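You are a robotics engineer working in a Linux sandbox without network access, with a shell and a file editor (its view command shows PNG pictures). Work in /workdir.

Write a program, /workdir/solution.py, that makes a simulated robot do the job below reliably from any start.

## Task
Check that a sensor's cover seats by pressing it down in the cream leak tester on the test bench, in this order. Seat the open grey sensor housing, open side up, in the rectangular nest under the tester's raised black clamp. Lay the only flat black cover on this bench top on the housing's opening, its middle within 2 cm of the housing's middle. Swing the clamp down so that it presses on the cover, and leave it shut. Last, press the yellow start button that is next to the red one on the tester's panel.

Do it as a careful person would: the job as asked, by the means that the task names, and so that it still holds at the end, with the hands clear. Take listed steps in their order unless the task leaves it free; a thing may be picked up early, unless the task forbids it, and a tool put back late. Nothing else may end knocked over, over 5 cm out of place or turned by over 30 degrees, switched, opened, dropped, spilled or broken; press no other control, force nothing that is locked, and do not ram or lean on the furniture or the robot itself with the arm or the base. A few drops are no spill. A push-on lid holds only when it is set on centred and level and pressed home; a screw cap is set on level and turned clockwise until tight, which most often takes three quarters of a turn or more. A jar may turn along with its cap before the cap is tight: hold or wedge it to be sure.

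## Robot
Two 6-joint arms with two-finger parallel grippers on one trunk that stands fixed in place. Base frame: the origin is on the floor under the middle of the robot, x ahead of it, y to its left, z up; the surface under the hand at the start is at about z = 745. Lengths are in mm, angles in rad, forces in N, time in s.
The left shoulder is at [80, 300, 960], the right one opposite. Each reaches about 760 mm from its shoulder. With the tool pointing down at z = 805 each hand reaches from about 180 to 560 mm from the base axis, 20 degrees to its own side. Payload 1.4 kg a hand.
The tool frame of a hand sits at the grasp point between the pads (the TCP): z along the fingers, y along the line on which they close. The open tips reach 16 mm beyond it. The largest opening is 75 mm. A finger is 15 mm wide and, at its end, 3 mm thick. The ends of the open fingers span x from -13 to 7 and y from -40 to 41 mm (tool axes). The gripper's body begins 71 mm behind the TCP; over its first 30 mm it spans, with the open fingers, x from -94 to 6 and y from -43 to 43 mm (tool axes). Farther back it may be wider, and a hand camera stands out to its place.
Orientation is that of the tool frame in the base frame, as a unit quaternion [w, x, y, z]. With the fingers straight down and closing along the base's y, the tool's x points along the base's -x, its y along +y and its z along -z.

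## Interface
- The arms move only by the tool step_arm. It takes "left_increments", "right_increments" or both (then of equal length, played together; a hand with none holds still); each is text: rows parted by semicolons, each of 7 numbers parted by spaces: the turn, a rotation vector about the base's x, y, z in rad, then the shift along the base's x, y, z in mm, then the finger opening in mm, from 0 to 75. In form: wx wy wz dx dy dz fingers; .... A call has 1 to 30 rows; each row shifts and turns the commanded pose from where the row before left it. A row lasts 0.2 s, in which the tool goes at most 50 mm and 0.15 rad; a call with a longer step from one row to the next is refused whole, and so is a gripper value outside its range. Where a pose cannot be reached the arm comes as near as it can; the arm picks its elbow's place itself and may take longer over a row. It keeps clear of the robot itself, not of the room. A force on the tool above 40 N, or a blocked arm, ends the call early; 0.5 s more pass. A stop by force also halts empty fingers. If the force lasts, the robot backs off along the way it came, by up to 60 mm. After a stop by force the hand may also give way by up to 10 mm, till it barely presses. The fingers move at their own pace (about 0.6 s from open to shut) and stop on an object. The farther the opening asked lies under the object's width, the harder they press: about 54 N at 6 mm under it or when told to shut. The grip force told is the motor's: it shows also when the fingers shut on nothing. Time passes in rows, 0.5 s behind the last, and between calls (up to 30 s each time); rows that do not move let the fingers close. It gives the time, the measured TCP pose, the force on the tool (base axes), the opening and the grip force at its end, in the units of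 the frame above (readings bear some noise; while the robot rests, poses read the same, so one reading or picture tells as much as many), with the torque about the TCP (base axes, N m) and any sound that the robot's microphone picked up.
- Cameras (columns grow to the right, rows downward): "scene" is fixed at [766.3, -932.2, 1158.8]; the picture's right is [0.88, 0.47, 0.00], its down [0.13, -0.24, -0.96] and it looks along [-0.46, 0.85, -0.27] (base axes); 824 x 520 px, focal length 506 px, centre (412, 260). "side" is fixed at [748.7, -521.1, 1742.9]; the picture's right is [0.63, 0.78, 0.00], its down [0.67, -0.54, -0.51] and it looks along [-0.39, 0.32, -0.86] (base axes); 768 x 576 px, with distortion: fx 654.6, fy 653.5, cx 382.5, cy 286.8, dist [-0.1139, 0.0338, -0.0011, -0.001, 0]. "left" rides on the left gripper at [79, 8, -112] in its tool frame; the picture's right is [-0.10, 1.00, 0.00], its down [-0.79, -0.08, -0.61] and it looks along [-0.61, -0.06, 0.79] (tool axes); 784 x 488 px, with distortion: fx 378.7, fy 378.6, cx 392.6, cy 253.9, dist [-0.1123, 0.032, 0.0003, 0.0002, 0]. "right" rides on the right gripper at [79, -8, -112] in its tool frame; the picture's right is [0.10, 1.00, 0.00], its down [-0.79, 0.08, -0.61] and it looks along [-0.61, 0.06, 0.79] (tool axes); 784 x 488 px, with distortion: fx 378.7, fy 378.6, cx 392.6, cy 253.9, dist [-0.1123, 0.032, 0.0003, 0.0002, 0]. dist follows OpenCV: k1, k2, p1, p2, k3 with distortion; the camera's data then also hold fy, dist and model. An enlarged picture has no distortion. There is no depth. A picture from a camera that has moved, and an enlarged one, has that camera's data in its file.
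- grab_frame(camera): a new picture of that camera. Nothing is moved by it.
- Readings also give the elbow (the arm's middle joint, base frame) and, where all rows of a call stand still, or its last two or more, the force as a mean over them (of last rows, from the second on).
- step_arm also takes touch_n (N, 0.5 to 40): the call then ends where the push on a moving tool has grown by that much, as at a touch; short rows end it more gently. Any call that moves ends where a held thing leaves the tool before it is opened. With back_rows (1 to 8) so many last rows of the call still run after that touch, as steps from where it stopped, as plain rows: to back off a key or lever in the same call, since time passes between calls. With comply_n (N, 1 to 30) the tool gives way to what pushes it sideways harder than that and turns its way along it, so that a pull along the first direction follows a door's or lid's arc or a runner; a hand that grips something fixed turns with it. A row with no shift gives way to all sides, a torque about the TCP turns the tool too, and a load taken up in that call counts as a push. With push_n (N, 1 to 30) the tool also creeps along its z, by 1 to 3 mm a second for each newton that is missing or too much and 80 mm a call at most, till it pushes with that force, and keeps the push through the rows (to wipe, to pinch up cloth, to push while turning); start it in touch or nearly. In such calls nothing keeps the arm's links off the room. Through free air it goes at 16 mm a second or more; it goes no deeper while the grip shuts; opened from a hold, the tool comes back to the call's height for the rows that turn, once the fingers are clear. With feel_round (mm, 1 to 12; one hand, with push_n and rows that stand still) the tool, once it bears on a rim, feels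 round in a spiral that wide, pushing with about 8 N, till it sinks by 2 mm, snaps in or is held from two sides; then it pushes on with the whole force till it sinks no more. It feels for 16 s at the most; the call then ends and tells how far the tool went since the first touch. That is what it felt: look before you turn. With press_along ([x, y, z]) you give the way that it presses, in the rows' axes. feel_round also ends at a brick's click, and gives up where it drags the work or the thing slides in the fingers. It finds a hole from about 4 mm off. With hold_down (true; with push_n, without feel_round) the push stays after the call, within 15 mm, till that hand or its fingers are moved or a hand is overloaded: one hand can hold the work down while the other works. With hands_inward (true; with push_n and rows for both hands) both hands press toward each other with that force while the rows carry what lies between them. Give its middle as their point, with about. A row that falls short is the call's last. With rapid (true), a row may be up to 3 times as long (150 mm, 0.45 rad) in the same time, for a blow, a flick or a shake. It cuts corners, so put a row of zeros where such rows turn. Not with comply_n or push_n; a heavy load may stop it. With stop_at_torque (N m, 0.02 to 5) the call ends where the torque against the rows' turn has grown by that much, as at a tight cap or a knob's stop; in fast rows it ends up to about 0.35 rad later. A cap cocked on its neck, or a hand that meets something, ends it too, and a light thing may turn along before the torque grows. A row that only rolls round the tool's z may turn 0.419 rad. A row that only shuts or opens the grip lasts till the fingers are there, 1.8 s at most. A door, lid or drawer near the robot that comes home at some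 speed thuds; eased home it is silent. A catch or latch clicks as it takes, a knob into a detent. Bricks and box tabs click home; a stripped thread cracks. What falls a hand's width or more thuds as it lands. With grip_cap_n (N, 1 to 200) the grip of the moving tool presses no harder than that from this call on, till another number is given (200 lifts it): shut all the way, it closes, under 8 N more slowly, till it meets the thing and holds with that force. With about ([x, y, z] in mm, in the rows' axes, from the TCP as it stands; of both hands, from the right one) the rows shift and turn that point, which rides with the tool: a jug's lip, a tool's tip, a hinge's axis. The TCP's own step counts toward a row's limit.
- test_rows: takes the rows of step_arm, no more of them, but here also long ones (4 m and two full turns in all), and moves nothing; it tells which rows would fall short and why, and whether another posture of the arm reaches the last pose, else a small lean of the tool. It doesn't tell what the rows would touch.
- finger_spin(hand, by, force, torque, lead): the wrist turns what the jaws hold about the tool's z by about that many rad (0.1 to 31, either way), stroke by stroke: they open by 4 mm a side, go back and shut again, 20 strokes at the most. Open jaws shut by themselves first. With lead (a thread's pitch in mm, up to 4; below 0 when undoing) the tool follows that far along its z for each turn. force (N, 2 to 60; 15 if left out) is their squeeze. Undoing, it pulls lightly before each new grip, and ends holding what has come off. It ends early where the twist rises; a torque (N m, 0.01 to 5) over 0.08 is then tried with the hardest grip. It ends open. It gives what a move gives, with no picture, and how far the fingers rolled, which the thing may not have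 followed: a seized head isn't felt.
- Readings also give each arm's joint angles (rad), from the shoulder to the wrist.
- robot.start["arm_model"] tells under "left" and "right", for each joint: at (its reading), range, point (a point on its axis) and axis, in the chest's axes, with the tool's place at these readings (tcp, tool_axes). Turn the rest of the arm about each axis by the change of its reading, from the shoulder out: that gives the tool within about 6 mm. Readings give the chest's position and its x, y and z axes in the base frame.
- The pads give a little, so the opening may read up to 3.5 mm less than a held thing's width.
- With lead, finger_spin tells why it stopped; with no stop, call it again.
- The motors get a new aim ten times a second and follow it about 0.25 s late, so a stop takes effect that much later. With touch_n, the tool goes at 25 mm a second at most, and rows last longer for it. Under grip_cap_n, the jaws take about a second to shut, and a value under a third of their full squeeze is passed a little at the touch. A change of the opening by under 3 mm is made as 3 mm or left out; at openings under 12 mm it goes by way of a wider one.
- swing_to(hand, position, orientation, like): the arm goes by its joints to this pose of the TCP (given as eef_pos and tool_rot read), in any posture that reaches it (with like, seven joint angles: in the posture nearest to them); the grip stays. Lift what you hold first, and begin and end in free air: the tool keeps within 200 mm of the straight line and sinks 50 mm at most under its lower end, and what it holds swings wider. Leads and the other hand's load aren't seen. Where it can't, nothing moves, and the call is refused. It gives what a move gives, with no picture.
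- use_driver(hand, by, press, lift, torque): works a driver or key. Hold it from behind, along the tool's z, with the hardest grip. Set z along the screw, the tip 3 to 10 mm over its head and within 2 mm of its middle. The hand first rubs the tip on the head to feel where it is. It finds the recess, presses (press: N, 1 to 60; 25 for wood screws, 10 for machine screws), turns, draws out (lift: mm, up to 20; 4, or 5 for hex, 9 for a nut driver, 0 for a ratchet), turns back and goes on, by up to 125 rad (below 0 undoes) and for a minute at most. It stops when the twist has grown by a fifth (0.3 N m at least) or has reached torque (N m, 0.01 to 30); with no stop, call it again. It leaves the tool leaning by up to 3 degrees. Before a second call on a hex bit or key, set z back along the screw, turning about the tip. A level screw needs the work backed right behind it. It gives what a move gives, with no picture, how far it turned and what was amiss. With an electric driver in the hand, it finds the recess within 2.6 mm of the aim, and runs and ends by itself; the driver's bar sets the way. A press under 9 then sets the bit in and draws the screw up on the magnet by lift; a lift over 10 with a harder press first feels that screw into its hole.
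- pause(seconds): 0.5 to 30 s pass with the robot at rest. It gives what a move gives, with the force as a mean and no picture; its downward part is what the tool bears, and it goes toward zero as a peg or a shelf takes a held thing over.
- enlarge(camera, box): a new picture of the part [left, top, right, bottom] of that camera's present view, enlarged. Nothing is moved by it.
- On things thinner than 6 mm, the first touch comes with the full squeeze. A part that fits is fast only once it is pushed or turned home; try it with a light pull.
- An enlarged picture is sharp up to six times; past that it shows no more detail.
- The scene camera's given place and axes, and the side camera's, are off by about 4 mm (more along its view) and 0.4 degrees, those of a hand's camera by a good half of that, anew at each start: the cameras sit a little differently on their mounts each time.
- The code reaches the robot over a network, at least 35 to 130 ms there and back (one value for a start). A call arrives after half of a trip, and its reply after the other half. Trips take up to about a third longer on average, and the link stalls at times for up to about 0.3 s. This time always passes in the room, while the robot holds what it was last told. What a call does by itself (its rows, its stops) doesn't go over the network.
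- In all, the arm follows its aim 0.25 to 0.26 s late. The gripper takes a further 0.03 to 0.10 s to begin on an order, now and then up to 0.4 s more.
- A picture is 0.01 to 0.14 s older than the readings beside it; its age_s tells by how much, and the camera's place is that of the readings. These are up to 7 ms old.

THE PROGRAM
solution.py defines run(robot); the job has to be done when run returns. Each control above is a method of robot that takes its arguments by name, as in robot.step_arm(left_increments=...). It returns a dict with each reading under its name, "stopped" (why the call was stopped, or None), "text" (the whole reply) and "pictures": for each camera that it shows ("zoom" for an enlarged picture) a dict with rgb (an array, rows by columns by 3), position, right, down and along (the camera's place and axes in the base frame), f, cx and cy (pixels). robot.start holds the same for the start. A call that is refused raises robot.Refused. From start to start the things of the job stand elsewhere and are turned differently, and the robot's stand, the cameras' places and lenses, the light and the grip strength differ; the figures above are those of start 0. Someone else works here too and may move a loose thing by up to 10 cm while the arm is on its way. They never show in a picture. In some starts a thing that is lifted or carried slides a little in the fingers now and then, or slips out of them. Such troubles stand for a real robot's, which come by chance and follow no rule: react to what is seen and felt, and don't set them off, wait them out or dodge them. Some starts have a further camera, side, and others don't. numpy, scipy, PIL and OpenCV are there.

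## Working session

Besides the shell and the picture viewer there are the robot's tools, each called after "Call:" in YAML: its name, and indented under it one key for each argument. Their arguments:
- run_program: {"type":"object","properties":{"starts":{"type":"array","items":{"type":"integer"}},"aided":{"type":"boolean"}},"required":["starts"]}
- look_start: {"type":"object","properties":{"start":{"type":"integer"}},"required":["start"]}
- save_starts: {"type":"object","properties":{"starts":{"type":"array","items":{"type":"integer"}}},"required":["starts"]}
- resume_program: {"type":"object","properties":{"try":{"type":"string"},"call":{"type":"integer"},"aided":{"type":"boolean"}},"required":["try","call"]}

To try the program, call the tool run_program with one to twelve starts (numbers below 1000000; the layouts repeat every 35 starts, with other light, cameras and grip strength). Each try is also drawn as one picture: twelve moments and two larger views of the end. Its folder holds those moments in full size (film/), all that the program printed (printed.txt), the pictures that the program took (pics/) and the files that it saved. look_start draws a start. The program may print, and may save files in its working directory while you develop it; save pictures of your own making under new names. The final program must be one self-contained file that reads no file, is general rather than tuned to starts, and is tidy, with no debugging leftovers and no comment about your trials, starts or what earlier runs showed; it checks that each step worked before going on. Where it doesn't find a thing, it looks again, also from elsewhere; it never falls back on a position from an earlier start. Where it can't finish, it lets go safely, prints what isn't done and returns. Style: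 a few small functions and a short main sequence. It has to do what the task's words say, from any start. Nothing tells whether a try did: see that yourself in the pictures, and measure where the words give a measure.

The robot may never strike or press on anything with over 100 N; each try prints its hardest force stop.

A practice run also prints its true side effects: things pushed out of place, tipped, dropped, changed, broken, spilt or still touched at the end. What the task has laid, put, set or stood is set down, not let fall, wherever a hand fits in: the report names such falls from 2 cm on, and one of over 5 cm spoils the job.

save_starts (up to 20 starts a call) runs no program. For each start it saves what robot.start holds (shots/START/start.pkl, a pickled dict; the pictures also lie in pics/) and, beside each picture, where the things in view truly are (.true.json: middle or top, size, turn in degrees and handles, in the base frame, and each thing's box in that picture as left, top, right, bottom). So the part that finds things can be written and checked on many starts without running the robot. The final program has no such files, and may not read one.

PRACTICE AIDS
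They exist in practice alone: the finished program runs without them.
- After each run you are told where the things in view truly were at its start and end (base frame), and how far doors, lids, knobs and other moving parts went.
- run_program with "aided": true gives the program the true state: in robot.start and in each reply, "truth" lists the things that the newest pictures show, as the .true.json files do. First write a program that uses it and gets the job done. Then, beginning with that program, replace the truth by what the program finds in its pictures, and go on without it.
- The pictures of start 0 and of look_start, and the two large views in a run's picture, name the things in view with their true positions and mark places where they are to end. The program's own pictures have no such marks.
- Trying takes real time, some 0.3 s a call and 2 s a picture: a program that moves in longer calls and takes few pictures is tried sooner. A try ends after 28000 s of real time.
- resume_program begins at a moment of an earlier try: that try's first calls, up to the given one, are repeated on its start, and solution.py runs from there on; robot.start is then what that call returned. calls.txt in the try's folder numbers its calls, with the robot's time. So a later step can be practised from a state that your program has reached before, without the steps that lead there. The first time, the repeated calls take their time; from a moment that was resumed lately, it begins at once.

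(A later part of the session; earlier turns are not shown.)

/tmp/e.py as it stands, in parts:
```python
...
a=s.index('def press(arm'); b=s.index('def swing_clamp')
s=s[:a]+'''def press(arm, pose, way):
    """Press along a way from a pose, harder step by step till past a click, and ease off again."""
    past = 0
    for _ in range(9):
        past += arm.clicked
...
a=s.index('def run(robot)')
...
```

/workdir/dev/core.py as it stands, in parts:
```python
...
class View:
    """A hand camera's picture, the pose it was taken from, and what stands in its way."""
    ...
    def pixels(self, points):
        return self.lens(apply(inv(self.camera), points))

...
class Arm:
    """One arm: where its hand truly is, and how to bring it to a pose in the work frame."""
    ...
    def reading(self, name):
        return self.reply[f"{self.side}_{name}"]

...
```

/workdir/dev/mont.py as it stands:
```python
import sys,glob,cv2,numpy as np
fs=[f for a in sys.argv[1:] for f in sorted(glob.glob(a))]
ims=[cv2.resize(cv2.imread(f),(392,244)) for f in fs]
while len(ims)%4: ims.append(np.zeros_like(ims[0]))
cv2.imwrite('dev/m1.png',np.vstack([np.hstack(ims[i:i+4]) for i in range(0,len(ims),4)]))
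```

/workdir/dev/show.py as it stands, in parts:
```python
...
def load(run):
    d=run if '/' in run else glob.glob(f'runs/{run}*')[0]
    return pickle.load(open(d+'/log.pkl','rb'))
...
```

Call:
run_program:
  starts: [7,8,9,10,11,12,13,14]

```text
start 7: the program ran to its end; ended at 230 s after 143 calls; force stops 0; side effects: none; picture: runs/019_start7/film.png
truly, at the start (base frame, mm): sensor housing middle [477.0, 90.0, 756.0], turned -38.0 degrees; leak tester nest top [540.0, -150.0, 775.0], turned -90.0 degrees; cover middle [413.0, -415.0, 746.0], turned 52.0 degrees; leak tester clamp middle [613.0, -150.0, 900.0], turned to 85.0 degrees (shut 0.0, open 85.0); leak tester start button middle [723.0, -185.0, 995.0], slid to -0.0 (shut 0.0, open 5.0); pin press power switch middle [458.0, 315.0, 787.0], turned to 0.0 degrees (shut 0.0, open 90.0); pin press right start button middle [515.0, 300.0, 822.0], slid to -0.0 (shut 0.0, open 5.0); pin press ram middle [594.0, 395.0, 989.0], slid to -0.0 (shut 0.0, open 68.0); pin press left start button middle [515.0, 520.0, 822.0], slid to -0.0 (shut 0.0, open 5.0); connector pin row middle [628.0, 191.0, 774.0], slid to 0.0 (shut 0.0, open 6.0); connector middle [628.0, 191.0, 759.0], turned -88.0 degrees; capacitor middle [682.0, 212.0, 909.0], turned -88.0 degrees; connector pin row middle [684.0, 190.0, 774.0], slid to 0.0 (shut 0.0, open 6.0); connector middle [684.0, 190.0, 759.0], turned -88.0 degrees; parts bin middle [683.0, 191.0, 795.0], turned -90.0 degrees; parts bin middle [705.0, 191.0, 936.0], turned -90.0 degrees
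truly, at the end (base frame, mm): sensor housing middle [540.0, -152.0, 786.0], turned -91.0 degrees; leak tester nest top [540.0, -150.0, 775.0], turned -90.0 degrees; cover middle [541.0, -153.0, 798.0], turned -91.0 degrees; leak tester clamp middle [551.0, -150.0, 821.0], turned to 0.5 degrees (shut 0.0, open 85.0); leak tester start button middle [723.0, -185.0, 995.0], slid to -0.0 (shut 0.0, open 5.0); pin press power switch middle [458.0, 315.0, 787.0], turned to 0.0 degrees (shut 0.0, open 90.0); pin press right start button middle [515.0, 300.0, 822.0], slid to -0.0 (shut 0.0, open 5.0); leak tester power switch middle [718.0, -345.0, 990.0], turned to 90.0 degrees (shut 0.0, open 90.0); pin press ram middle [594.0, 395.0, 989.0], slid to -0.0 (shut 0.0, open 68.0); heat sink middle [645.0, 59.0, 900.0], turned -88.0 degrees; parts bin middle [705.0, 59.0, 936.0], turned -90.0 degrees; heat sink middle [704.0, 58.0, 900.0], turned -90.0 degrees; heat sink middle [764.0, 59.0, 900.0], turned -91.0 degrees; relay middle [634.0, 35.0, 765.0], turned -91.0 degrees; connector pin row middle [628.0, 191.0, 774.0], slid to 0.0 (shut 0.0, open 6.0); capacitor middle [682.0, 212.0, 909.0], turned -88.0 degrees
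truly, parts that move: leak tester clamp turns from 0 (shut) to 85 (open) degrees: 85 at the start, 0.5 to 85 on the way, 0.5 at the end; leak tester start button slides from 0 (shut) to 5 (open) mm: -0 at the start, -0 to 5 on the way, -0 at the end; pin press power switch turns from 0 (shut) to 90 (open) degrees: 0 at the start, 0 to 0 on the way, 0 at the end; pin press right start button slides from 0 (shut) to 5 (open) mm: -0 at the start, -0 to -0 on the way, -0 at the end; pin press ram slides from 0 (shut) to 68 (open) mm: -0 at the start, -0 to -0 on the way, -0 at the end; pin press left start button slides from 0 (shut) to 5 (open) mm: -0 at the start, -0 to -0 on the way, -0 at the end; connector pin row slides from 0 (shut) to 6 (open) mm: 0 at the start, 0 to 0 on the way, 0 at the end; leak tester power switch turns from 0 (shut) to 90 (open) degrees: 90 at the start, 90 to 90 on the way, 90 at the end

start 8: the program ran to its end; ended at 177 s after 109 calls; force stops 0; side effects: none; picture: runs/019_start8/film.png
truly, at the start (base frame, mm): sensor housing middle [502.0, 86.0, 756.0], turned -132.0 degrees; leak tester nest top [540.0, -100.0, 775.0], turned -90.0 degrees; cover middle [378.0, -219.0, 746.0], turned -112.0 degrees; leak tester clamp middle [613.0, -100.0, 900.0], turned to 85.0 degrees (shut 0.0, open 85.0); leak tester start button middle [723.0, -135.0, 995.0], slid to -0.0 (shut 0.0, open 5.0); pin press power switch middle [458.0, 365.0, 787.0], turned to 0.0 degrees (shut 0.0, open 90.0); pin press right start button middle [515.0, 350.0, 822.0], slid to -0.0 (shut 0.0, open 5.0); capacitor middle [636.0, 262.0, 909.0], turned -89.0 degrees; connector pin row middle [609.0, 241.0, 774.0], slid to 0.0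 (shut 0.0, open 6.0); connector middle [609.0, 241.0, 759.0], turned -88.0 degrees; pin press ram middle [594.0, 445.0, 989.0], slid to -0.0 (shut 0.0, open 68.0); connector pin row middle [665.0, 240.0, 774.0], slid to 0.0 (shut 0.0, open 6.0); pin press left start button middle [515.0, 570.0, 822.0], slid to -0.0 (shut 0.0, open 5.0); parts bin middle [664.0, 241.0, 795.0], turned -90.0 degrees; connector middle [665.0, 240.0, 759.0], turned -88.0 degrees; relay middle [615.0, 132.0, 765.0], turned -92.0 degrees
truly, at the end (base frame, mm): sensor housing middle [536.0, -99.0, 786.0], turned -90.0 degrees; leak tester nest top [540.0, -100.0, 775.0], turned -90.0 degrees; cover middle [533.0, -99.0, 798.0], turned 90.0 degrees; leak tester clamp middle [551.0, -100.0, 821.0], turned to 0.5 degrees (shut 0.0, open 85.0); leak tester start button middle [723.0, -135.0, 995.0], slid to -0.0 (shut 0.0, open 5.0); pin press power switch middle [458.0, 365.0, 787.0], turned to 0.0 degrees (shut 0.0, open 90.0); pin press right start button middle [515.0, 350.0, 822.0], slid to -0.0 (shut 0.0, open 5.0); leak tester power switch middle [718.0, -295.0, 990.0], turned to 90.0 degrees (shut 0.0, open 90.0); capacitor middle [636.0, 262.0, 909.0], turned -89.0 degrees; connector pin row middle [609.0, 241.0, 774.0], slid to 0.0 (shut 0.0, open 6.0); connector middle [609.0, 241.0, 759.0], turned -88.0 degrees; pin press ram middle [594.0, 445.0, 989.0], slid to -0.0 (shut 0.0, open 68.0); parts bin middle [705.0, 109.0, 936.0], turned -90.0 degrees; connector pin row middle [665.0, 240.0, 774.0], slid to 0.0 (shut 0.0, open 6.0); pin press left start button middle [515.0, 570.0, 822.0], slid to -0.0 (shut 0.0, open 5.0); parts bin middle [664.0, 241.0, 795.0], turned -90.0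 degrees
truly, parts that move: leak tester clamp turns from 0 (shut) to 85 (open) degrees: 85 at the start, 0.5 to 85 on the way, 0.5 at the end; leak tester start button slides from 0 (shut) to 5 (open) mm: -0 at the start, -0 to 5 on the way, -0 at the end; pin press power switch turns from 0 (shut) to 90 (open) degrees: 0 at the start, 0 to 0 on the way, 0 at the end; pin press right start button slides from 0 (shut) to 5 (open) mm: -0 at the start, -0 to -0 on the way, -0 at the end; connector pin row slides from 0 (shut) to 6 (open) mm: 0 at the start, 0 to 0 on the way, 0 at the end; pin press ram slides from 0 (shut) to 68 (open) mm: -0 at the start, -0 to -0 on the way, -0 at the end; pin press left start button slides from 0 (shut) to 5 (open) mm: -0 at the start, -0 to -0 on the way, -0 at the end; leak tester power switch turns from 0 (shut) to 90 (open) degrees: 90 at the start, 90 to 90 on the way, 90 at the end

start 9: the program ran to its end; ended at 233 s after 136 calls; force stops 0; side effects: none; picture: runs/019_start9/film.png
truly, at the start (base frame, mm): sensor housing middle [446.0, 63.0, 756.0], turned -119.0 degrees; leak tester nest top [540.0, -150.0, 775.0], turned -90.0 degrees; cover middle [465.0, -334.0, 746.0], turned 165.0 degrees; leak tester clamp middle [613.0, -150.0, 900.0], turned to 85.0 degrees (shut 0.0, open 85.0); leak tester start button middle [723.0, -185.0, 995.0], slid to -0.0 (shut 0.0, open 5.0); pin press power switch middle [458.0, 315.0, 787.0], turned to 0.0 degrees (shut 0.0, open 90.0); pin press right start button middle [515.0, 300.0, 822.0], slid to -0.0 (shut 0.0, open 5.0); pin press ram middle [594.0, 395.0, 989.0], slid to -0.0 (shut 0.0, open 68.0); capacitor middle [636.0, 212.0,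 909.0], turned -89.0 degrees; pin press left start button middle [515.0, 520.0, 822.0], slid to -0.0 (shut 0.0, open 5.0); capacitor middle [636.0, 168.0, 909.0], turned -88.0 degrees; connector pin row middle [632.0, 191.0, 774.0], slid to 0.0 (shut 0.0, open 6.0); connector middle [632.0, 191.0, 759.0], turned -88.0 degrees; capacitor middle [682.0, 212.0, 909.0], turned -88.0 degrees; connector pin row middle [688.0, 190.0, 774.0], slid to 0.0 (shut 0.0, open 6.0); connector middle [688.0, 190.0, 759.0], turned -88.0 degrees
truly, at the end (base frame, mm): sensor housing middle [543.0, -151.0, 786.0], turned -90.0 degrees; leak tester nest top [540.0, -150.0, 775.0], turned -90.0 degrees; cover middle [541.0, -148.0, 798.0], turned 89.0 degrees; leak tester clamp middle [551.0, -150.0, 821.0], turned to 0.5 degrees (shut 0.0, open 85.0); leak tester start button middle [723.0, -185.0, 995.0], slid to -0.0 (shut 0.0, open 5.0); leak tester power switch middle [718.0, -345.0, 990.0], turned to 90.0 degrees (shut 0.0, open 90.0); pin press ram middle [594.0, 395.0, 989.0], slid to -0.0 (shut 0.0, open 68.0); heat sink middle [645.0, 59.0, 900.0], turned -88.0 degrees; parts bin middle [705.0, 59.0, 936.0], turned -90.0 degrees; heat sink middle [704.0, 58.0, 900.0], turned -90.0 degrees; pin press left start button middle [515.0, 520.0, 822.0], slid to -0.0 (shut 0.0, open 5.0); capacitor middle [636.0, 212.0, 909.0], turned -89.0 degrees; capacitor middle [636.0, 168.0, 909.0], turned -88.0 degrees; heat sink middle [764.0, 59.0, 900.0], turned -91.0 degrees; connector pin row middle [632.0, 191.0, 774.0], slid to 0.0 (shut 0.0, open 6.0); capacitor middle [682.0, 212.0, 909.0], turned -88.0 degrees
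truly, parts that move: leak tester clamp turns from 0 (shut) to 85 (open) degrees: 85 at the start, 0.5 to 85 on the way, 0.5 at the end; leak tester start button slides from 0 (shut) to 5 (open) mm: -0 at the start, -0 to 5 on the way, -0 at the end; pin press power switch turns from 0 (shut) to 90 (open) degrees: 0 at the start, 0 to 0 on the way, 0 at the end; pin press right start button slides from 0 (shut) to 5 (open) mm: -0 at the start, -0 to -0 on the way, -0 at the end; pin press ram slides from 0 (shut) to 68 (open) mm: -0 at the start, -0 to -0 on the way, -0 at the end; pin press left start button slides from 0 (shut) to 5 (open) mm: -0 at the start, -0 to -0 on the way, -0 at the end; connector pin row slides from 0 (shut) to 6 (open) mm: 0 at the start, 0 to 0 on the way, 0 at the end; leak tester power switch turns from 0 (shut) to 90 (open) degrees: 90 at the start, 90 to 90 on the way, 90 at the end

start 10: the program ran to its end; ended at 198 s after 118 calls; force stops 0; side effects: none; picture: runs/019_start10/film.png
truly, at the start (base frame, mm): sensor housing middle [323.0, 42.0, 756.0], turned -43.0 degrees; leak tester nest top [490.0, -150.0, 775.0], turned -90.0 degrees; cover middle [342.0, -381.0, 746.0], turned -167.0 degrees; leak tester clamp middle [563.0, -150.0, 900.0], turned to 85.0 degrees (shut 0.0, open 85.0); leak tester start button middle [673.0, -185.0, 995.0], slid to -0.0 (shut 0.0, open 5.0); pin press power switch middle [408.0, 315.0, 787.0], turned to 0.0 degrees (shut 0.0, open 90.0); pin press right start button middle [465.0, 300.0, 822.0], slid to -0.0 (shut 0.0, open 5.0); pin press ram middle [544.0, 395.0, 989.0], slid to -0.0 (shut 0.0, open 68.0); pin press left start button middle [465.0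, 520.0, 822.0], slid to -0.0 (shut 0.0, open 5.0); leak tester power switch middle [668.0, -345.0, 990.0], turned to 90.0 degrees (shut 0.0, open 90.0); capacitor middle [586.0, 212.0, 909.0], turned -89.0 degrees; connector pin row middle [560.0, 191.0, 774.0], slid to 0.0 (shut 0.0, open 6.0); connector middle [560.0, 191.0, 759.0], turned -88.0 degrees; capacitor middle [586.0, 168.0, 909.0], turned -88.0 degrees; capacitor middle [632.0, 212.0, 909.0], turned -88.0 degrees; connector pin row middle [616.0, 190.0, 774.0], slid to 0.0 (shut 0.0, open 6.0)
truly, at the end (base frame, mm): sensor housing middle [490.0, -150.0, 786.0], turned -90.0 degrees; leak tester nest top [490.0, -150.0, 775.0], turned -90.0 degrees; cover middle [485.0, -150.0, 798.0], turned -89.0 degrees; leak tester clamp middle [501.0, -150.0, 821.0], turned to 0.5 degrees (shut 0.0, open 85.0); leak tester start button middle [673.0, -185.0, 995.0], slid to -0.0 (shut 0.0, open 5.0); pin press power switch middle [408.0, 315.0, 787.0], turned to 0.0 degrees (shut 0.0, open 90.0); pin press right start button middle [465.0, 300.0, 822.0], slid to -0.0 (shut 0.0, open 5.0); leak tester power switch middle [668.0, -345.0, 990.0], turned to 90.0 degrees (shut 0.0, open 90.0); heat sink middle [595.0, 59.0, 900.0], turned -88.0 degrees; pin press ram middle [544.0, 395.0, 989.0], slid to -0.0 (shut 0.0, open 68.0); pin press left start button middle [465.0, 520.0, 822.0], slid to -0.0 (shut 0.0, open 5.0); heat sink middle [654.0, 58.0, 900.0], turned -90.0 degrees; parts bin middle [655.0, 59.0, 936.0], turned -90.0 degrees; capacitor middle [586.0, 212.0, 909.0], turned -89.0 degrees; connector pin row middle [560.0, 191.0, 774.0], slid to 0.0 (shut 0.0, open 6.0); connector middle [560.0, 191.0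, 759.0], turned -88.0 degrees
truly, parts that move: leak tester clamp turns from 0 (shut) to 85 (open) degrees: 85 at the start, 0.5 to 85 on the way, 0.5 at the end; leak tester start button slides from 0 (shut) to 5 (open) mm: -0 at the start, -0 to 5 on the way, -0 at the end; pin press power switch turns from 0 (shut) to 90 (open) degrees: 0 at the start, 0 to 0 on the way, 0 at the end; pin press right start button slides from 0 (shut) to 5 (open) mm: -0 at the start, -0 to -0 on the way, -0 at the end; pin press ram slides from 0 (shut) to 68 (open) mm: -0 at the start, -0 to -0 on the way, -0 at the end; pin press left start button slides from 0 (shut) to 5 (open) mm: -0 at the start, -0 to -0 on the way, -0 at the end; leak tester power switch turns from 0 (shut) to 90 (open) degrees: 90 at the start, 90 to 90 on the way, 90 at the end; connector pin row slides from 0 (shut) to 6 (open) mm: 0 at the start, 0 to 0 on the way, 0 at the end

start 11: the program ran to its end; ended at 266 s after 194 calls; force stops 0; side effects: none; picture: runs/019_start11/film.png
truly, at the start (base frame, mm): sensor housing middle [402.0, 132.0, 756.0], turned 173.0 degrees; leak tester nest top [490.0, -200.0, 775.0], turned -90.0 degrees; cover middle [343.0, -523.0, 746.0], turned 68.0 degrees; leak tester clamp middle [563.0, -200.0, 900.0], turned to 85.0 degrees (shut 0.0, open 85.0); leak tester start button middle [673.0, -235.0, 995.0], slid to -0.0 (shut 0.0, open 5.0); pin press power switch middle [408.0, 265.0, 787.0], turned to 0.0 degrees (shut 0.0, open 90.0); pin press right start button middle [465.0, 250.0, 822.0], slid to -0.0 (shut 0.0, open 5.0); pin press left start button middle [465.0, 470.0, 822.0], slid to -0.0 (shut 0.0, open 5.0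); pin press ram middle [544.0, 345.0, 989.0], slid to -0.0 (shut 0.0, open 68.0); leak tester power switch middle [668.0, -395.0, 990.0], turned to 90.0 degrees (shut 0.0, open 90.0); capacitor middle [586.0, 162.0, 909.0], turned -89.0 degrees; relay middle [546.0, -15.0, 765.0], turned -91.0 degrees; parts bin middle [595.0, 141.0, 795.0], turned -90.0 degrees; relay middle [546.0, 32.0, 765.0], turned -92.0 degrees; parts bin middle [595.0, 9.0, 795.0], turned -90.0 degrees; spare scanner middle [539.0, 607.0, 867.0], turned -90.0 degrees
truly, at the end (base frame, mm): sensor housing middle [486.0, -202.0, 786.0], turned 90.0 degrees; leak tester nest top [490.0, -200.0, 775.0], turned -90.0 degrees; cover middle [343.0, -523.0, 746.0], turned 68.0 degrees; leak tester clamp middle [563.0, -200.0, 900.0], turned to 85.0 degrees (shut 0.0, open 85.0); leak tester start button middle [673.0, -235.0, 995.0], slid to -0.0 (shut 0.0, open 5.0); pin press power switch middle [408.0, 265.0, 787.0], turned to 0.0 degrees (shut 0.0, open 90.0); pin press right start button middle [465.0, 250.0, 822.0], slid to -0.0 (shut 0.0, open 5.0); pin press left start button middle [465.0, 470.0, 822.0], slid to -0.0 (shut 0.0, open 5.0); pin press ram middle [544.0, 345.0, 989.0], slid to -0.0 (shut 0.0, open 68.0); capacitor middle [586.0, 162.0, 909.0], turned -89.0 degrees; parts bin middle [595.0, 141.0, 795.0], turned -90.0 degrees; leak tester power switch middle [668.0, -395.0, 990.0], turned to 90.0 degrees (shut 0.0, open 90.0); spare scanner middle [539.0, 607.0, 867.0], turned -90.0 degrees; parts bin middle [655.0, 141.0, 936.0], turned -90.0 degrees; scanner dock power switch middle [480.0, 652.0, 797.0], turned to 0.0 degrees (shut 0.0, open 90.0); relay middle [546.0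, -15.0, 765.0], turned -91.0 degrees
truly, parts that move: leak tester clamp turns from 0 (shut) to 85 (open) degrees: 85 at the start, 85 to 85 on the way, 85 at the end; leak tester start button slides from 0 (shut) to 5 (open) mm: -0 at the start, -0 to -0 on the way, -0 at the end; pin press power switch turns from 0 (shut) to 90 (open) degrees: 0 at the start, 0 to 0 on the way, 0 at the end; pin press right start button slides from 0 (shut) to 5 (open) mm: -0 at the start, -0 to -0 on the way, -0 at the end; pin press left start button slides from 0 (shut) to 5 (open) mm: -0 at the start, -0 to -0 on the way, -0 at the end; pin press ram slides from 0 (shut) to 68 (open) mm: -0 at the start, -0 to -0 on the way, -0 at the end; leak tester power switch turns from 0 (shut) to 90 (open) degrees: 90 at the start, 90 to 90 on the way, 90 at the end; scanner dock power switch turns from 0 (shut) to 90 (open) degrees: 0 at the start, 0 to 0 on the way, 0 at the end
Stopped because the cover would not stay in its place. Not done: lay the cover on it, shut the clamp, press start.

start 12: the program ran to its end; ended at 232 s after 150 calls; force stops 0; side effects: none; picture: runs/019_start12/film.png
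truly, at the start (base frame, mm): sensor housing middle [467.0, 150.0, 756.0], turned 29.0 degrees; leak tester nest top [540.0, -100.0, 775.0], turned -90.0 degrees; cover middle [469.0, -362.0, 746.0], turned -138.0 degrees; leak tester clamp middle [613.0, -100.0, 900.0], turned to 85.0 degrees (shut 0.0, open 85.0); leak tester start button middle [723.0, -135.0, 995.0], slid to -0.0 (shut 0.0, open 5.0); pin press power switch middle [458.0, 365.0, 787.0], turned to 0.0 degrees (shut 0.0, open 90.0); pin press right start button middle [515.0, 350.0, 822.0], slid to -0.0 (shut 0.0, open 5.0); capacitor middle [636.0, 262.0, 909.0], turned -89.0 degrees; capacitor middle [636.0, 218.0, 909.0], turned -88.0 degrees; connector pin row middle [617.0, 241.0, 774.0], slid to 0.0 (shut 0.0, open 6.0); pin press ram middle [594.0, 445.0, 989.0], slid to -0.0 (shut 0.0, open 68.0); connector middle [617.0, 241.0, 759.0], turned -88.0 degrees; pin press left start button middle [515.0, 570.0, 822.0], slid to -0.0 (shut 0.0, open 5.0); connector pin row middle [673.0, 240.0, 774.0], slid to 0.0 (shut 0.0, open 6.0); relay middle [623.0, 132.0, 765.0], turned -92.0 degrees; parts bin middle [672.0, 241.0, 795.0], turned -90.0 degrees
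truly, at the end (base frame, mm): sensor housing middle [540.0, -101.0, 786.0], turned -90.0 degrees; leak tester nest top [540.0, -100.0, 775.0], turned -90.0 degrees; cover middle [543.0, -100.0, 798.0], turned 89.0 degrees; leak tester clamp middle [551.0, -100.0, 821.0], turned to 0.5 degrees (shut 0.0, open 85.0); leak tester start button middle [723.0, -135.0, 995.0], slid to -0.0 (shut 0.0, open 5.0); pin press power switch middle [458.0, 365.0, 787.0], turned to 0.0 degrees (shut 0.0, open 90.0); pin press right start button middle [515.0, 350.0, 822.0], slid to -0.0 (shut 0.0, open 5.0); leak tester power switch middle [718.0, -295.0, 990.0], turned to 90.0 degrees (shut 0.0, open 90.0); heat sink middle [645.0, 109.0, 900.0], turned -88.0 degrees; pin press ram middle [594.0, 445.0, 989.0], slid to -0.0 (shut 0.0, open 68.0); capacitor middle [636.0, 262.0, 909.0], turned -89.0 degrees; heat sink middle [704.0, 108.0, 900.0], turned -90.0 degrees; parts bin middle [705.0, 109.0, 936.0], turned -90.0 degrees; capacitor middle [636.0, 218.0, 909.0], turned -88.0 degrees; heat sink middle [764.0, 109.0, 900.0], turned -91.0 degrees; relay middle [623.0, 85.0, 765.0], turned -91.0 degrees
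truly, parts that move: leak tester clamp turns from 0 (shut) to 85 (open) degrees: 85 at the start, 0.5 to 85 on the way, 0.5 at the end; leak tester start button slides from 0 (shut) to 5 (open) mm: -0 at the start, -0 to 5 on the way, -0 at the end; pin press power switch turns from 0 (shut) to 90 (open) degrees: 0 at the start, 0 to 0 on the way, 0 at the end; pin press right start button slides from 0 (shut) to 5 (open) mm: -0 at the start, -0 to -0 on the way, -0 at the end; connector pin row slides from 0 (shut) to 6 (open) mm: 0 at the start, 0 to 0 on the way, 0 at the end; pin press ram slides from 0 (shut) to 68 (open) mm: -0 at the start, -0 to -0 on the way, -0 at the end; pin press left start button slides from 0 (shut) to 5 (open) mm: -0 at the start, -0 to -0 on the way, -0 at the end; leak tester power switch turns from 0 (shut) to 90 (open) degrees: 90 at the start, 90 to 90 on the way, 90 at the end

start 13: the program ran to its end; ended at 298 s after 177 calls; force stops 0; side effects: none; picture: runs/019_start13/film.png
truly, at the start (base frame, mm): sensor housing middle [441.0, 100.0, 756.0], turned -18.0 degrees; leak tester nest top [540.0, -100.0, 775.0], turned -90.0 degrees; cover middle [462.0, -314.0, 746.0], turned -157.0 degrees; leak tester clamp middle [613.0, -100.0, 900.0], turned to 85.0 degrees (shut 0.0, open 85.0); leak tester start button middle [723.0, -135.0, 995.0], slid to -0.0 (shut 0.0, open 5.0); pin press power switch middle [458.0, 365.0, 787.0], turned to 0.0 degrees (shut 0.0, open 90.0); pin press right start button middle [515.0, 350.0, 822.0], slid to -0.0 (shut 0.0, open 5.0); connector pin row middle [583.0, 241.0, 774.0], slid to 0.0 (shut 0.0, open 6.0); connector middle [583.0, 241.0, 759.0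], turned -88.0 degrees; capacitor middle [636.0, 218.0, 909.0], turned -88.0 degrees; pin press ram middle [594.0, 445.0, 989.0], slid to -0.0 (shut 0.0, open 68.0); connector pin row middle [639.0, 240.0, 774.0], slid to 0.0 (shut 0.0, open 6.0); parts bin middle [638.0, 241.0, 795.0], turned -90.0 degrees; connector middle [639.0, 240.0, 759.0], turned -88.0 degrees; relay middle [589.0, 132.0, 765.0], turned -92.0 degrees; pin press left start button middle [515.0, 570.0, 822.0], slid to -0.0 (shut 0.0, open 5.0)
truly, at the end (base frame, mm): sensor housing middle [540.0, -99.0, 786.0], turned 90.0 degrees; leak tester nest top [540.0, -100.0, 775.0], turned -90.0 degrees; cover middle [538.0, -99.0, 798.0], turned 90.0 degrees; leak tester clamp middle [551.0, -100.0, 821.0], turned to 0.5 degrees (shut 0.0, open 85.0); leak tester start button middle [723.0, -135.0, 995.0], slid to -0.0 (shut 0.0, open 5.0); pin press power switch middle [458.0, 365.0, 787.0], turned to 0.0 degrees (shut 0.0, open 90.0); leak tester power switch middle [718.0, -295.0, 990.0], turned to 90.0 degrees (shut 0.0, open 90.0); heat sink middle [645.0, 109.0, 900.0], turned -88.0 degrees; connector pin row middle [583.0, 241.0, 774.0], slid to 0.0 (shut 0.0, open 6.0); pin press ram middle [594.0, 445.0, 989.0], slid to -0.0 (shut 0.0, open 68.0); connector middle [583.0, 241.0, 759.0], turned -88.0 degrees; capacitor middle [636.0, 218.0, 909.0], turned -88.0 degrees; parts bin middle [705.0, 109.0, 936.0], turned -90.0 degrees; heat sink middle [704.0, 108.0, 900.0], turned -90.0 degrees; heat sink middle [764.0, 109.0, 900.0], turned -91.0 degrees; relay middle [589.0, 85.0, 765.0], turned -91.0 degrees
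truly, parts that move: leak tester clamp turns from 0 (shut) to 85 (open) degrees: 85 at the start, 0.5 to 85 on the way, 0.5 at the end; leak tester start button slides from 0 (shut) to 5 (open) mm: -0 at the start, -0 to 5 on the way, -0 at the end; pin press power switch turns from 0 (shut) to 90 (open) degrees: 0 at the start, 0 to 0 on the way, 0 at the end; pin press right start button slides from 0 (shut) to 5 (open) mm: -0 at the start, -0 to -0 on the way, -0 at the end; connector pin row slides from 0 (shut) to 6 (open) mm: 0 at the start, 0 to 0 on the way, 0 at the end; pin press ram slides from 0 (shut) to 68 (open) mm: -0 at the start, -0 to -0 on the way, -0 at the end; pin press left start button slides from 0 (shut) to 5 (open) mm: -0 at the start, -0 to -0 on the way, -0 at the end; leak tester power switch turns from 0 (shut) to 90 (open) degrees: 90 at the start, 90 to 90 on the way, 90 at the end

start 14: the program ran to its end; ended at 242 s after 149 calls; force stops 0; side effects: none; picture: runs/019_start14/film.png
truly, at the start (base frame, mm): sensor housing middle [402.0, 112.0, 756.0], turned -78.0 degrees; leak tester nest top [540.0, -150.0, 775.0], turned -90.0 degrees; cover middle [510.0, -302.0, 746.0], turned -133.0 degrees; leak tester clamp middle [613.0, -150.0, 900.0], turned to 85.0 degrees (shut 0.0, open 85.0); leak tester start button middle [723.0, -185.0, 995.0], slid to -0.0 (shut 0.0, open 5.0); pin press power switch middle [458.0, 315.0, 787.0], turned to 0.0 degrees (shut 0.0, open 90.0); pin press right start button middle [515.0, 300.0, 822.0], slid to -0.0 (shut 0.0, open 5.0); pin press ram middle [594.0, 395.0, 989.0], slid to -0.0 (shut 0.0, open 68.0); pin press left start button middle [515.0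, 520.0, 822.0], slid to -0.0 (shut 0.0, open 5.0); capacitor middle [636.0, 168.0, 909.0], turned -88.0 degrees; connector pin row middle [667.0, 191.0, 774.0], slid to 0.0 (shut 0.0, open 6.0); connector middle [667.0, 191.0, 759.0], turned -88.0 degrees; parts bin middle [705.0, 191.0, 936.0], turned -90.0 degrees; leak tester power switch middle [718.0, -345.0, 990.0], turned to 90.0 degrees (shut 0.0, open 90.0); heat sink middle [645.0, 59.0, 900.0], turned -88.0 degrees; connector pin row middle [723.0, 190.0, 774.0], slid to 0.0 (shut 0.0, open 6.0)
truly, at the end (base frame, mm): sensor housing middle [541.0, -150.0, 786.0], turned -90.0 degrees; leak tester nest top [540.0, -150.0, 775.0], turned -90.0 degrees; cover middle [540.0, -152.0, 798.0], turned 90.0 degrees; leak tester clamp middle [551.0, -150.0, 821.0], turned to 0.5 degrees (shut 0.0, open 85.0); leak tester start button middle [723.0, -185.0, 995.0], slid to -0.0 (shut 0.0, open 5.0); pin press power switch middle [458.0, 315.0, 787.0], turned to 0.0 degrees (shut 0.0, open 90.0); pin press right start button middle [515.0, 300.0, 822.0], slid to -0.0 (shut 0.0, open 5.0); leak tester power switch middle [718.0, -345.0, 990.0], turned to 90.0 degrees (shut 0.0, open 90.0); pin press ram middle [594.0, 395.0, 989.0], slid to -0.0 (shut 0.0, open 68.0); heat sink middle [645.0, 59.0, 900.0], turned -88.0 degrees; pin press left start button middle [515.0, 520.0, 822.0], slid to -0.0 (shut 0.0, open 5.0); parts bin middle [705.0, 59.0, 936.0], turned -90.0 degrees; heat sink middle [704.0, 58.0, 900.0], turned -90.0 degrees; capacitor middle [636.0, 168.0, 909.0], turned -88.0 degrees; heat sink middle [764.0, 59.0, 900.0], turned -91.0 degrees; relay middle [673.0, 35.0, 765.0], turned -91.0 degrees
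truly, parts that move: leak tester clamp turns from 0 (shut) to 85 (open) degrees: 85 at the start, 0.5 to 85 on the way, 0.5 at the end; leak tester start button slides from 0 (shut) to 5 (open) mm: -0 at the start, -0 to 5 on the way, -0 at the end; pin press power switch turns from 0 (shut) to 90 (open) degrees: 0 at the start, 0 to 0 on the way, 0 at the end; pin press right start button slides from 0 (shut) to 5 (open) mm: -0 at the start, -0 to -0 on the way, -0 at the end; pin press ram slides from 0 (shut) to 68 (open) mm: -0 at the start, -0 to -0 on the way, -0 at the end; pin press left start button slides from 0 (shut) to 5 (open) mm: -0 at the start, -0 to -0 on the way, -0 at the end; connector pin row slides from 0 (shut) to 6 (open) mm: 0 at the start, 0 to 0 on the way, 0 at the end; leak tester power switch turns from 0 (shut) to 90 (open) degrees: 90 at the start, 90 to 90 on the way, 90 at the end
```

```bash
cd /workdir; n=$(grep -n ">> bring.*cover" runs/019_start11/trace.txt | cut -d: -f1); tail -n +$n runs/019_start11/trace.txt | sed -e 's/ corr .*//' -e 's/\[\[housing.*//' | cut -c1-170 | head -60; cat dev/show.py
```

```text
>> bring [right, left] cover (-4.0 -2.3 54.3 | yaw 89.9 tilt 0.6) v1 
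>> search [right, left] cover v1 
   find v1 cover -> None 
     move r 1 (-223.3 -60.0 285.7 | yaw -0.0 tilt 12.0) err [-0.9  0.  -1.1] 0.7 F [3. 1. 2.] w 74.9 t 88.7
  look v14 right (-226.2 -60.1 287.0 | yaw 0.8 tilt 13.5) fix q 0.89
    match cover (-147.0 -325.8 -1.0 | yaw -112.4 tilt 1.2) q 0.99 in tool [  -6.5 -269.   295.7]
   find v14 cover -> (-147.0 -325.8 -1.0 | yaw -112.4 tilt 1.2) 
<< search -> (-147.0 -325.8 -1.0 | yaw -112.4 tilt 1.2) 19.9s
   plan [right, left] cover (-147.0 -325.8 -1.0 | yaw -112.4 tilt 1.2) (-4.0 -2.3 54.3 | yaw 89.9 tilt 0.6) -> [right, (-0.0 0.0 16.0 | yaw -0.0 tilt 0.0), (-4.0 -2.3 54.
>> take right cover (-147.0 -325.8 -1.0 | yaw -112.4 tilt 1.2) (-0.0 0.0 16.0 | yaw -0.0 tilt 0.0) 
     move r 1 (-146.7 -325.9 81.0 | yaw -112.4 tilt 1.2) err [ 1.8 -1.1  0.2] 0.5 F [-2.  3.  0.] w 74.9 t 96.2
  look v15 right (-148.5 -324.8 80.7 | yaw -111.9 tilt 1.4) fix q 0.00
    match cover (-153.1 -326.2 4.1 | yaw -112.5 tilt 1.6) q 0.97 in tool [-3.  -1.9 76.7]
     move r 2 (-152.9 -326.6 31.1 | yaw -112.5 tilt 1.6) err [-0.9  1.2 -0.7] 0.7 F [1. 0. 2.] w 74.9 t 99.2
  look v16 right (-152.0 -327.7 31.8 | yaw -113.2 tilt 1.6) fix q 0.00
    match cover (-153.1 -327.4 4.0 | yaw -112.6 tilt 1.5) q 0.99 in tool [-0.5 -0.5 27.8]
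     move r 1 (-152.9 -327.8 17.0 | yaw -112.6 tilt 1.5) err [-0.2 -0.  -8.2] 0.6 F [-1.  1.  7.] w 74.9 t 100.9
     move r 1 (-152.9 -327.8 17.0 | yaw -112.6 tilt 1.5) err [-0.4 -0.8 -7.9] 0.7 F [-1.  1. 11.] w 74.6 t 102.3
  look v17 right (-152.5 -327.0 24.9 | yaw -112.3 tilt 1.7) fix q 0.00
    match cover (-152.5 -326.9 3.6 | yaw -112.3 tilt 1.4) q 0.96 in tool [-0.5  0.3 21.3]
     move r 1 (-152.3 -327.2 16.6 | yaw -112.3 tilt 1.4) err [ 0.1 -0.2 -7.6] 0.8 F [-5.  3. 15.] w 74.6 t 104.1
  look v18 right (-152.4 -327.0 24.2 | yaw -112.3 tilt 1.7) fix q 0.00
    match cover (-152.5 -326.9 2.9 | yaw -112.3 tilt 1.4) q 0.96 in tool [-0.5  0.2 21.3]
     move r 1 (-152.3 -327.3 15.9 | yaw -112.3 tilt 1.4) err [-0.1  0.5 -8. ] 0.7 F [-8.  3. 20.] w 74.4 t 105.9
  look v19 right (-152.2 -327.7 23.8 | yaw -112.3 tilt 1.7) fix q 0.00
    match cover (-152.5 -327.6 2.5 | yaw -112.4 tilt 1.4) q 0.96 in tool [-0.5  0.1 21.3]
<< take -> False 58.2s
>> let_go right cover
     move r 1 (-153.2 -328.1 41.2 | yaw -112.3 tilt 2.1) err [ 0.1 -1.2  1.8] 0.2 F [ 2. -1. -2.] w 74.9 t 108.6
     move r 1 (-153.2 -328.1 41.2 | yaw -112.3 tilt 2.1) err [-0.3 -0.8  0.5] 0.3 F [-0.  0. -2.] w 74.9 t 109.8
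     move r 2 (-153.2 -328.1 96.2 | yaw -112.3 tilt 2.1) err [ 0.8 -1.9  2.1] 0.5 F [ 1. -0. -2.] w 74.9 t 112.7
<< let_go -> None 19.2s
  look v20 right (-154.0 -326.1 94.1 | yaw -112.3 tilt 2.5) fix q 0.00
>> search [right, left] cover v20 
    match cover (-153.6 -325.0 4.7 | yaw -112.4 tilt 1.2) q 0.97 in tool [-1.9  2.3 89.4]
    match cover (-153.6 -325.0 4.7 | yaw -112.4 tilt 1.2) q 0.97 in tool [-1.9  2.3 89.4]
    match cover (-153.6 -325.0 4.7 | yaw -112.3 tilt 1.2) q 0.94 in tool [-1.9  2.3 89.4]
   find v20 cover -> (-153.6 -325.0 4.7 | yaw -112.4 tilt 1.2) 
<< search -> (-153.6 -325.0 4.7 | yaw -112.4 tilt 1.2) 
   lies_at (-153.6 -325.0 4.7 | yaw -112.4 tilt 1.2) (-4.0 -2.3 54.3 | yaw 89.9 tilt 0.6) 7 -> False 
   plan [right, left] cover (-153.6 -325.0 4.7 | yaw -112.4 tilt 1.2) (-4.0 -2.3 54.3 | yaw 89.9 tilt 0.6) -> [right, (-0.0 0.0 16.0 | yaw -0.0 tilt 0.0), (-4.0 -2.3 54.3
>> take right cover (-153.6 -325.0 4.7 | yaw -112.4 tilt 1.2) (-0.0 0.0 16.0 | yaw -0.0 tilt 0.0) 
     move r 1 (-153.5 -325.3 86.7 | yaw -112.4 tilt 1.2) err [ 1.1  0.6 -1.4] 0.2 F [ 3. -2. -1.] w 74.9 t 116.4
  look v21 right (-154.7 -325.9 88.1 | yaw -112.2 tilt 1.1) fix q 0.00
    match cover (-151.8 -324.8 4.6 | yaw -112.2 tilt 1.5) q 1.00 in tool [ 0.7  3.  83.5]
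     move r 2 (-151.7 -325.2 31.6 | yaw -112.2 tilt 1.5) err [ 1.4  2.3 -1.9] 0.3 F [ 0. -0.  2.] w 74.9 t 119.3
  look v22 right (-153.2 -327.5 33.5 | yaw -112.2 tilt 1.2) fix q 0.00
    match cover (-152.0 -326.2 4.3 | yaw -112.3 tilt 1.3) q 1.00 in tool [ 1.2  0.9 29.2]
     move r 1 (-151.9 -326.5 31.3 | yaw -112.3 tilt 1.3) err [ 0.8 -0.8  0.6] 0.3 F [-0. -1.  1.] w 74.9 t 120.9
     move r 1 (-151.9 -326.5 17.3 | yaw -112.3 tilt 1.3) err [ 0.4  0.2 -7.6] 0.1 F [-2.  0.  5.] w 74.9 t 122.3
     move r 1 (-151.9 -326.5 17.3 | yaw -112.3 tilt 1.3) err [ 0.   0.5 -7.6] 0.1 F [-5.  3. 11.] w 74.6 t 123.5
  look v23 right (-151.9 -327.0 24.9 | yaw -112.3 tilt 1.2) fix q 0.00
    match cover (-151.5 -326.8 3.7 | yaw -112.3 tilt 1.3) q 0.98 in tool [-0.   0.6 21.2]
     move r 1 (-151.4 -327.1 16.7 | yaw -112.3 tilt 1.3) err [ 0.7 -1.3 -7.5] 0.7 F [-6.  2. 15.] w 74.4 t 125.3
  look v24 right (-152.1 -325.9 24.1 | yaw -112.3 tilt 2.0) fix q 0.00
    match cover (-152.0 -325.4 2.5 | yaw -112.2 tilt 1.5) q 0.98 in tool [-0.1  0.5 21.6]
     move r 1 (-151.8 -325.8 15.5 | yaw -112.2 tilt 1.5) err [ 0.4  1.  -8.2] 0.4 F [-4. -0. 20.] w 74.4 t 127.1
  look v25 right (-152.2 -326.8 23.7 | yaw -112.4 tilt 1.7) fix q 0.00
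    match cover (-152.1 -326.5 2.3 | yaw -112.3 tilt 1.5) q 0.96 in tool [-0.1  0.4 21.4]
<< take -> False 39.3s
import sys,pickle,glob; sys.path.insert(0,'dev')
from core import *
import core
from mont import mont
SH=dict(clamp=CLAMP,fixture=FIXTURE,housing=HOUSING,cover=COVER)
def load(run):
    d=run if '/' in run else glob.glob(f'runs/{run}*')[0]
    return pickle.load(open(d+'/log.pkl','rb'))
def view(r,key='hand'):
    shot=dict(r['shot']); shot['rgb']=cv2.imdecode(shot['rgb'],1); v=View(shot,r[key].copy(),r['mount'],r['w']); v.blockers=[(SH[n],p) for n,p in r['blockers'] if n in SH]; return v
def over(im,v,shape,pose,col):
    s=v.visible(shape,pose)
    if len(s):
        for p in v.traces(s,pose)[0]: im[int(round(p[1])),int(round(p[0]))]=col
def picture(r):
    v=view(r); im=v.shot['rgb'][...,::-1].copy(); over(im,v,FIXTURE,np.eye(4),(0,255,255) if r.get('ok') else (255,128,0))
    if r['match']:
        m=max(r['match'],key=lambda m:m[3]); over(im,v,SH[m[0]],m[2],(0,0,255))
    return im
if __name__=='__main__':
    L=load(sys.argv[1]); ns=[int(a) for a in sys.argv[2:]]
    mont([picture(L['views'][n-1]) for n in ns],'dev/m1.png',2 if len(ns)<=4 else 3,1 if len(ns)<=4 else 0.68,ns)
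```

```bash
cd /workdir; cat > dev/fing0.py <<'E'
import sys,pickle; sys.path.insert(0,'dev')
from core import *
class R: pass
def view(s,side):
    r=R(); r.start=pickle.load(open(f'shots/{s}/start.pkl','rb')); a=Arm(r,side)
    return View(r.start['pictures'][side],np.eye(4),a.mount,a.reading('gripper_width')),a.reading('gripper_width')
if __name__=='__main__':
    ims=[]
    for s,side in ((11,'right'),(11,'left'),(3,'right'),(0,'left')):
        v,w=view(s,side); print(v.mount[:3,3],w)
        im=(255*(v.shot['rgb'][...,::-1]/255.)**0.55).astype(np.uint8)[170:488,90:720]; k=1.5
        im=cv2.resize(im,None,fx=k,fy=k,interpolation=cv2.INTER_CUBIC)
        for sd in (-1,1):
            P=np.array([(7,25,-50),(7,8,-12),(7,3,16),(7,0,16),(-7,0,16),(-26,0,-12),(-55,0,-50)],float)+(0,w/2,0); P[:,1]*=sd
            for p in v.pixels(P): cv2.circle(im,tuple(((p-(90,170)+.5)*k-.5).round().astype(int)),2,(0,0,255),-1)
        ims.append(im)
    cv2.imwrite('dev/m1.png',np.vstack([np.hstack(ims[:2]),np.hstack(ims[2:])]))
E
python3 dev/fing0.py
for d in runs/015_start* runs/019_start*; do echo -n "$d "; grep -B1 "<< take -> True" $d/trace.txt | grep match | sed -e 's/.*match \([a-z]*\).*in tool/\1/' | tr '\n' ' '; echo; done
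```

```text
[  79.88826212   -7.29834873 -111.40995605] 74.9
[  79.5446354     7.40786327 -111.22417508] 74.9
[  80.16958564   -8.54057521 -110.86361307] 75.0
[  79.17399856    8.37034125 -111.05040056] 74.9
runs/015_start0 housing [ 1.8  0.9 24.9] cover [-0.   0.8 16.5] 
runs/015_start2 housing [ 0.2 -0.8 25.7] housing [-1.2 -0.2 26.6] cover [ 1.9 -0.3 17. ] 
runs/015_start3 housing [ 4.4  0.6 29.9] cover [-1.8  0.7 16.9] 
runs/015_start4 housing [-2.3 -0.1 25.1] cover [ 1.6  0.1 17.9] 
runs/015_start5 housing [ 1.6 -3.6 28.5] housing [-1.4 -0.5 28.4] cover [-0.6 -0.5 17.5] 
runs/015_start6 housing [-1.4  0.5 26.6] cover [-1.1  0.6 15. ] 
runs/019_start10 housing [-0.2  2.3 25.9] cover [ 1.3  2.3 14.2] 
runs/019_start11 housing [-1.7 -0.3 26.6] 
runs/019_start12 housing [-0.4 -2.1 27.1] housing [-2.4  2.  26.8] cover [-1.3  2.1 18.4] 
runs/019_start13 housing [-0.6 -2.2 24.7] housing [-2.2  0.6 30.8] cover [ 0.   0.4 16.7] 
runs/019_start14 housing [ 0.3  2.9 27.4] housing [-3.3 -2.4 24.1] cover [-0.3 -2.7 19.3] 
runs/019_start7 housing [-0.  -0.7 28.4] housing [-2.  -1.8 27.2] cover [ 0.6 -1.8 17.3] 
runs/019_start8 housing [ 8.  -0.8 28.4] cover [-0.6 -0.8 14.8] 
runs/019_start9 housing [ 0.6 -0.5 24.8] housing [ 0.8  0.2 26.3] cover [ 2.3  0.1 17.1] 
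```

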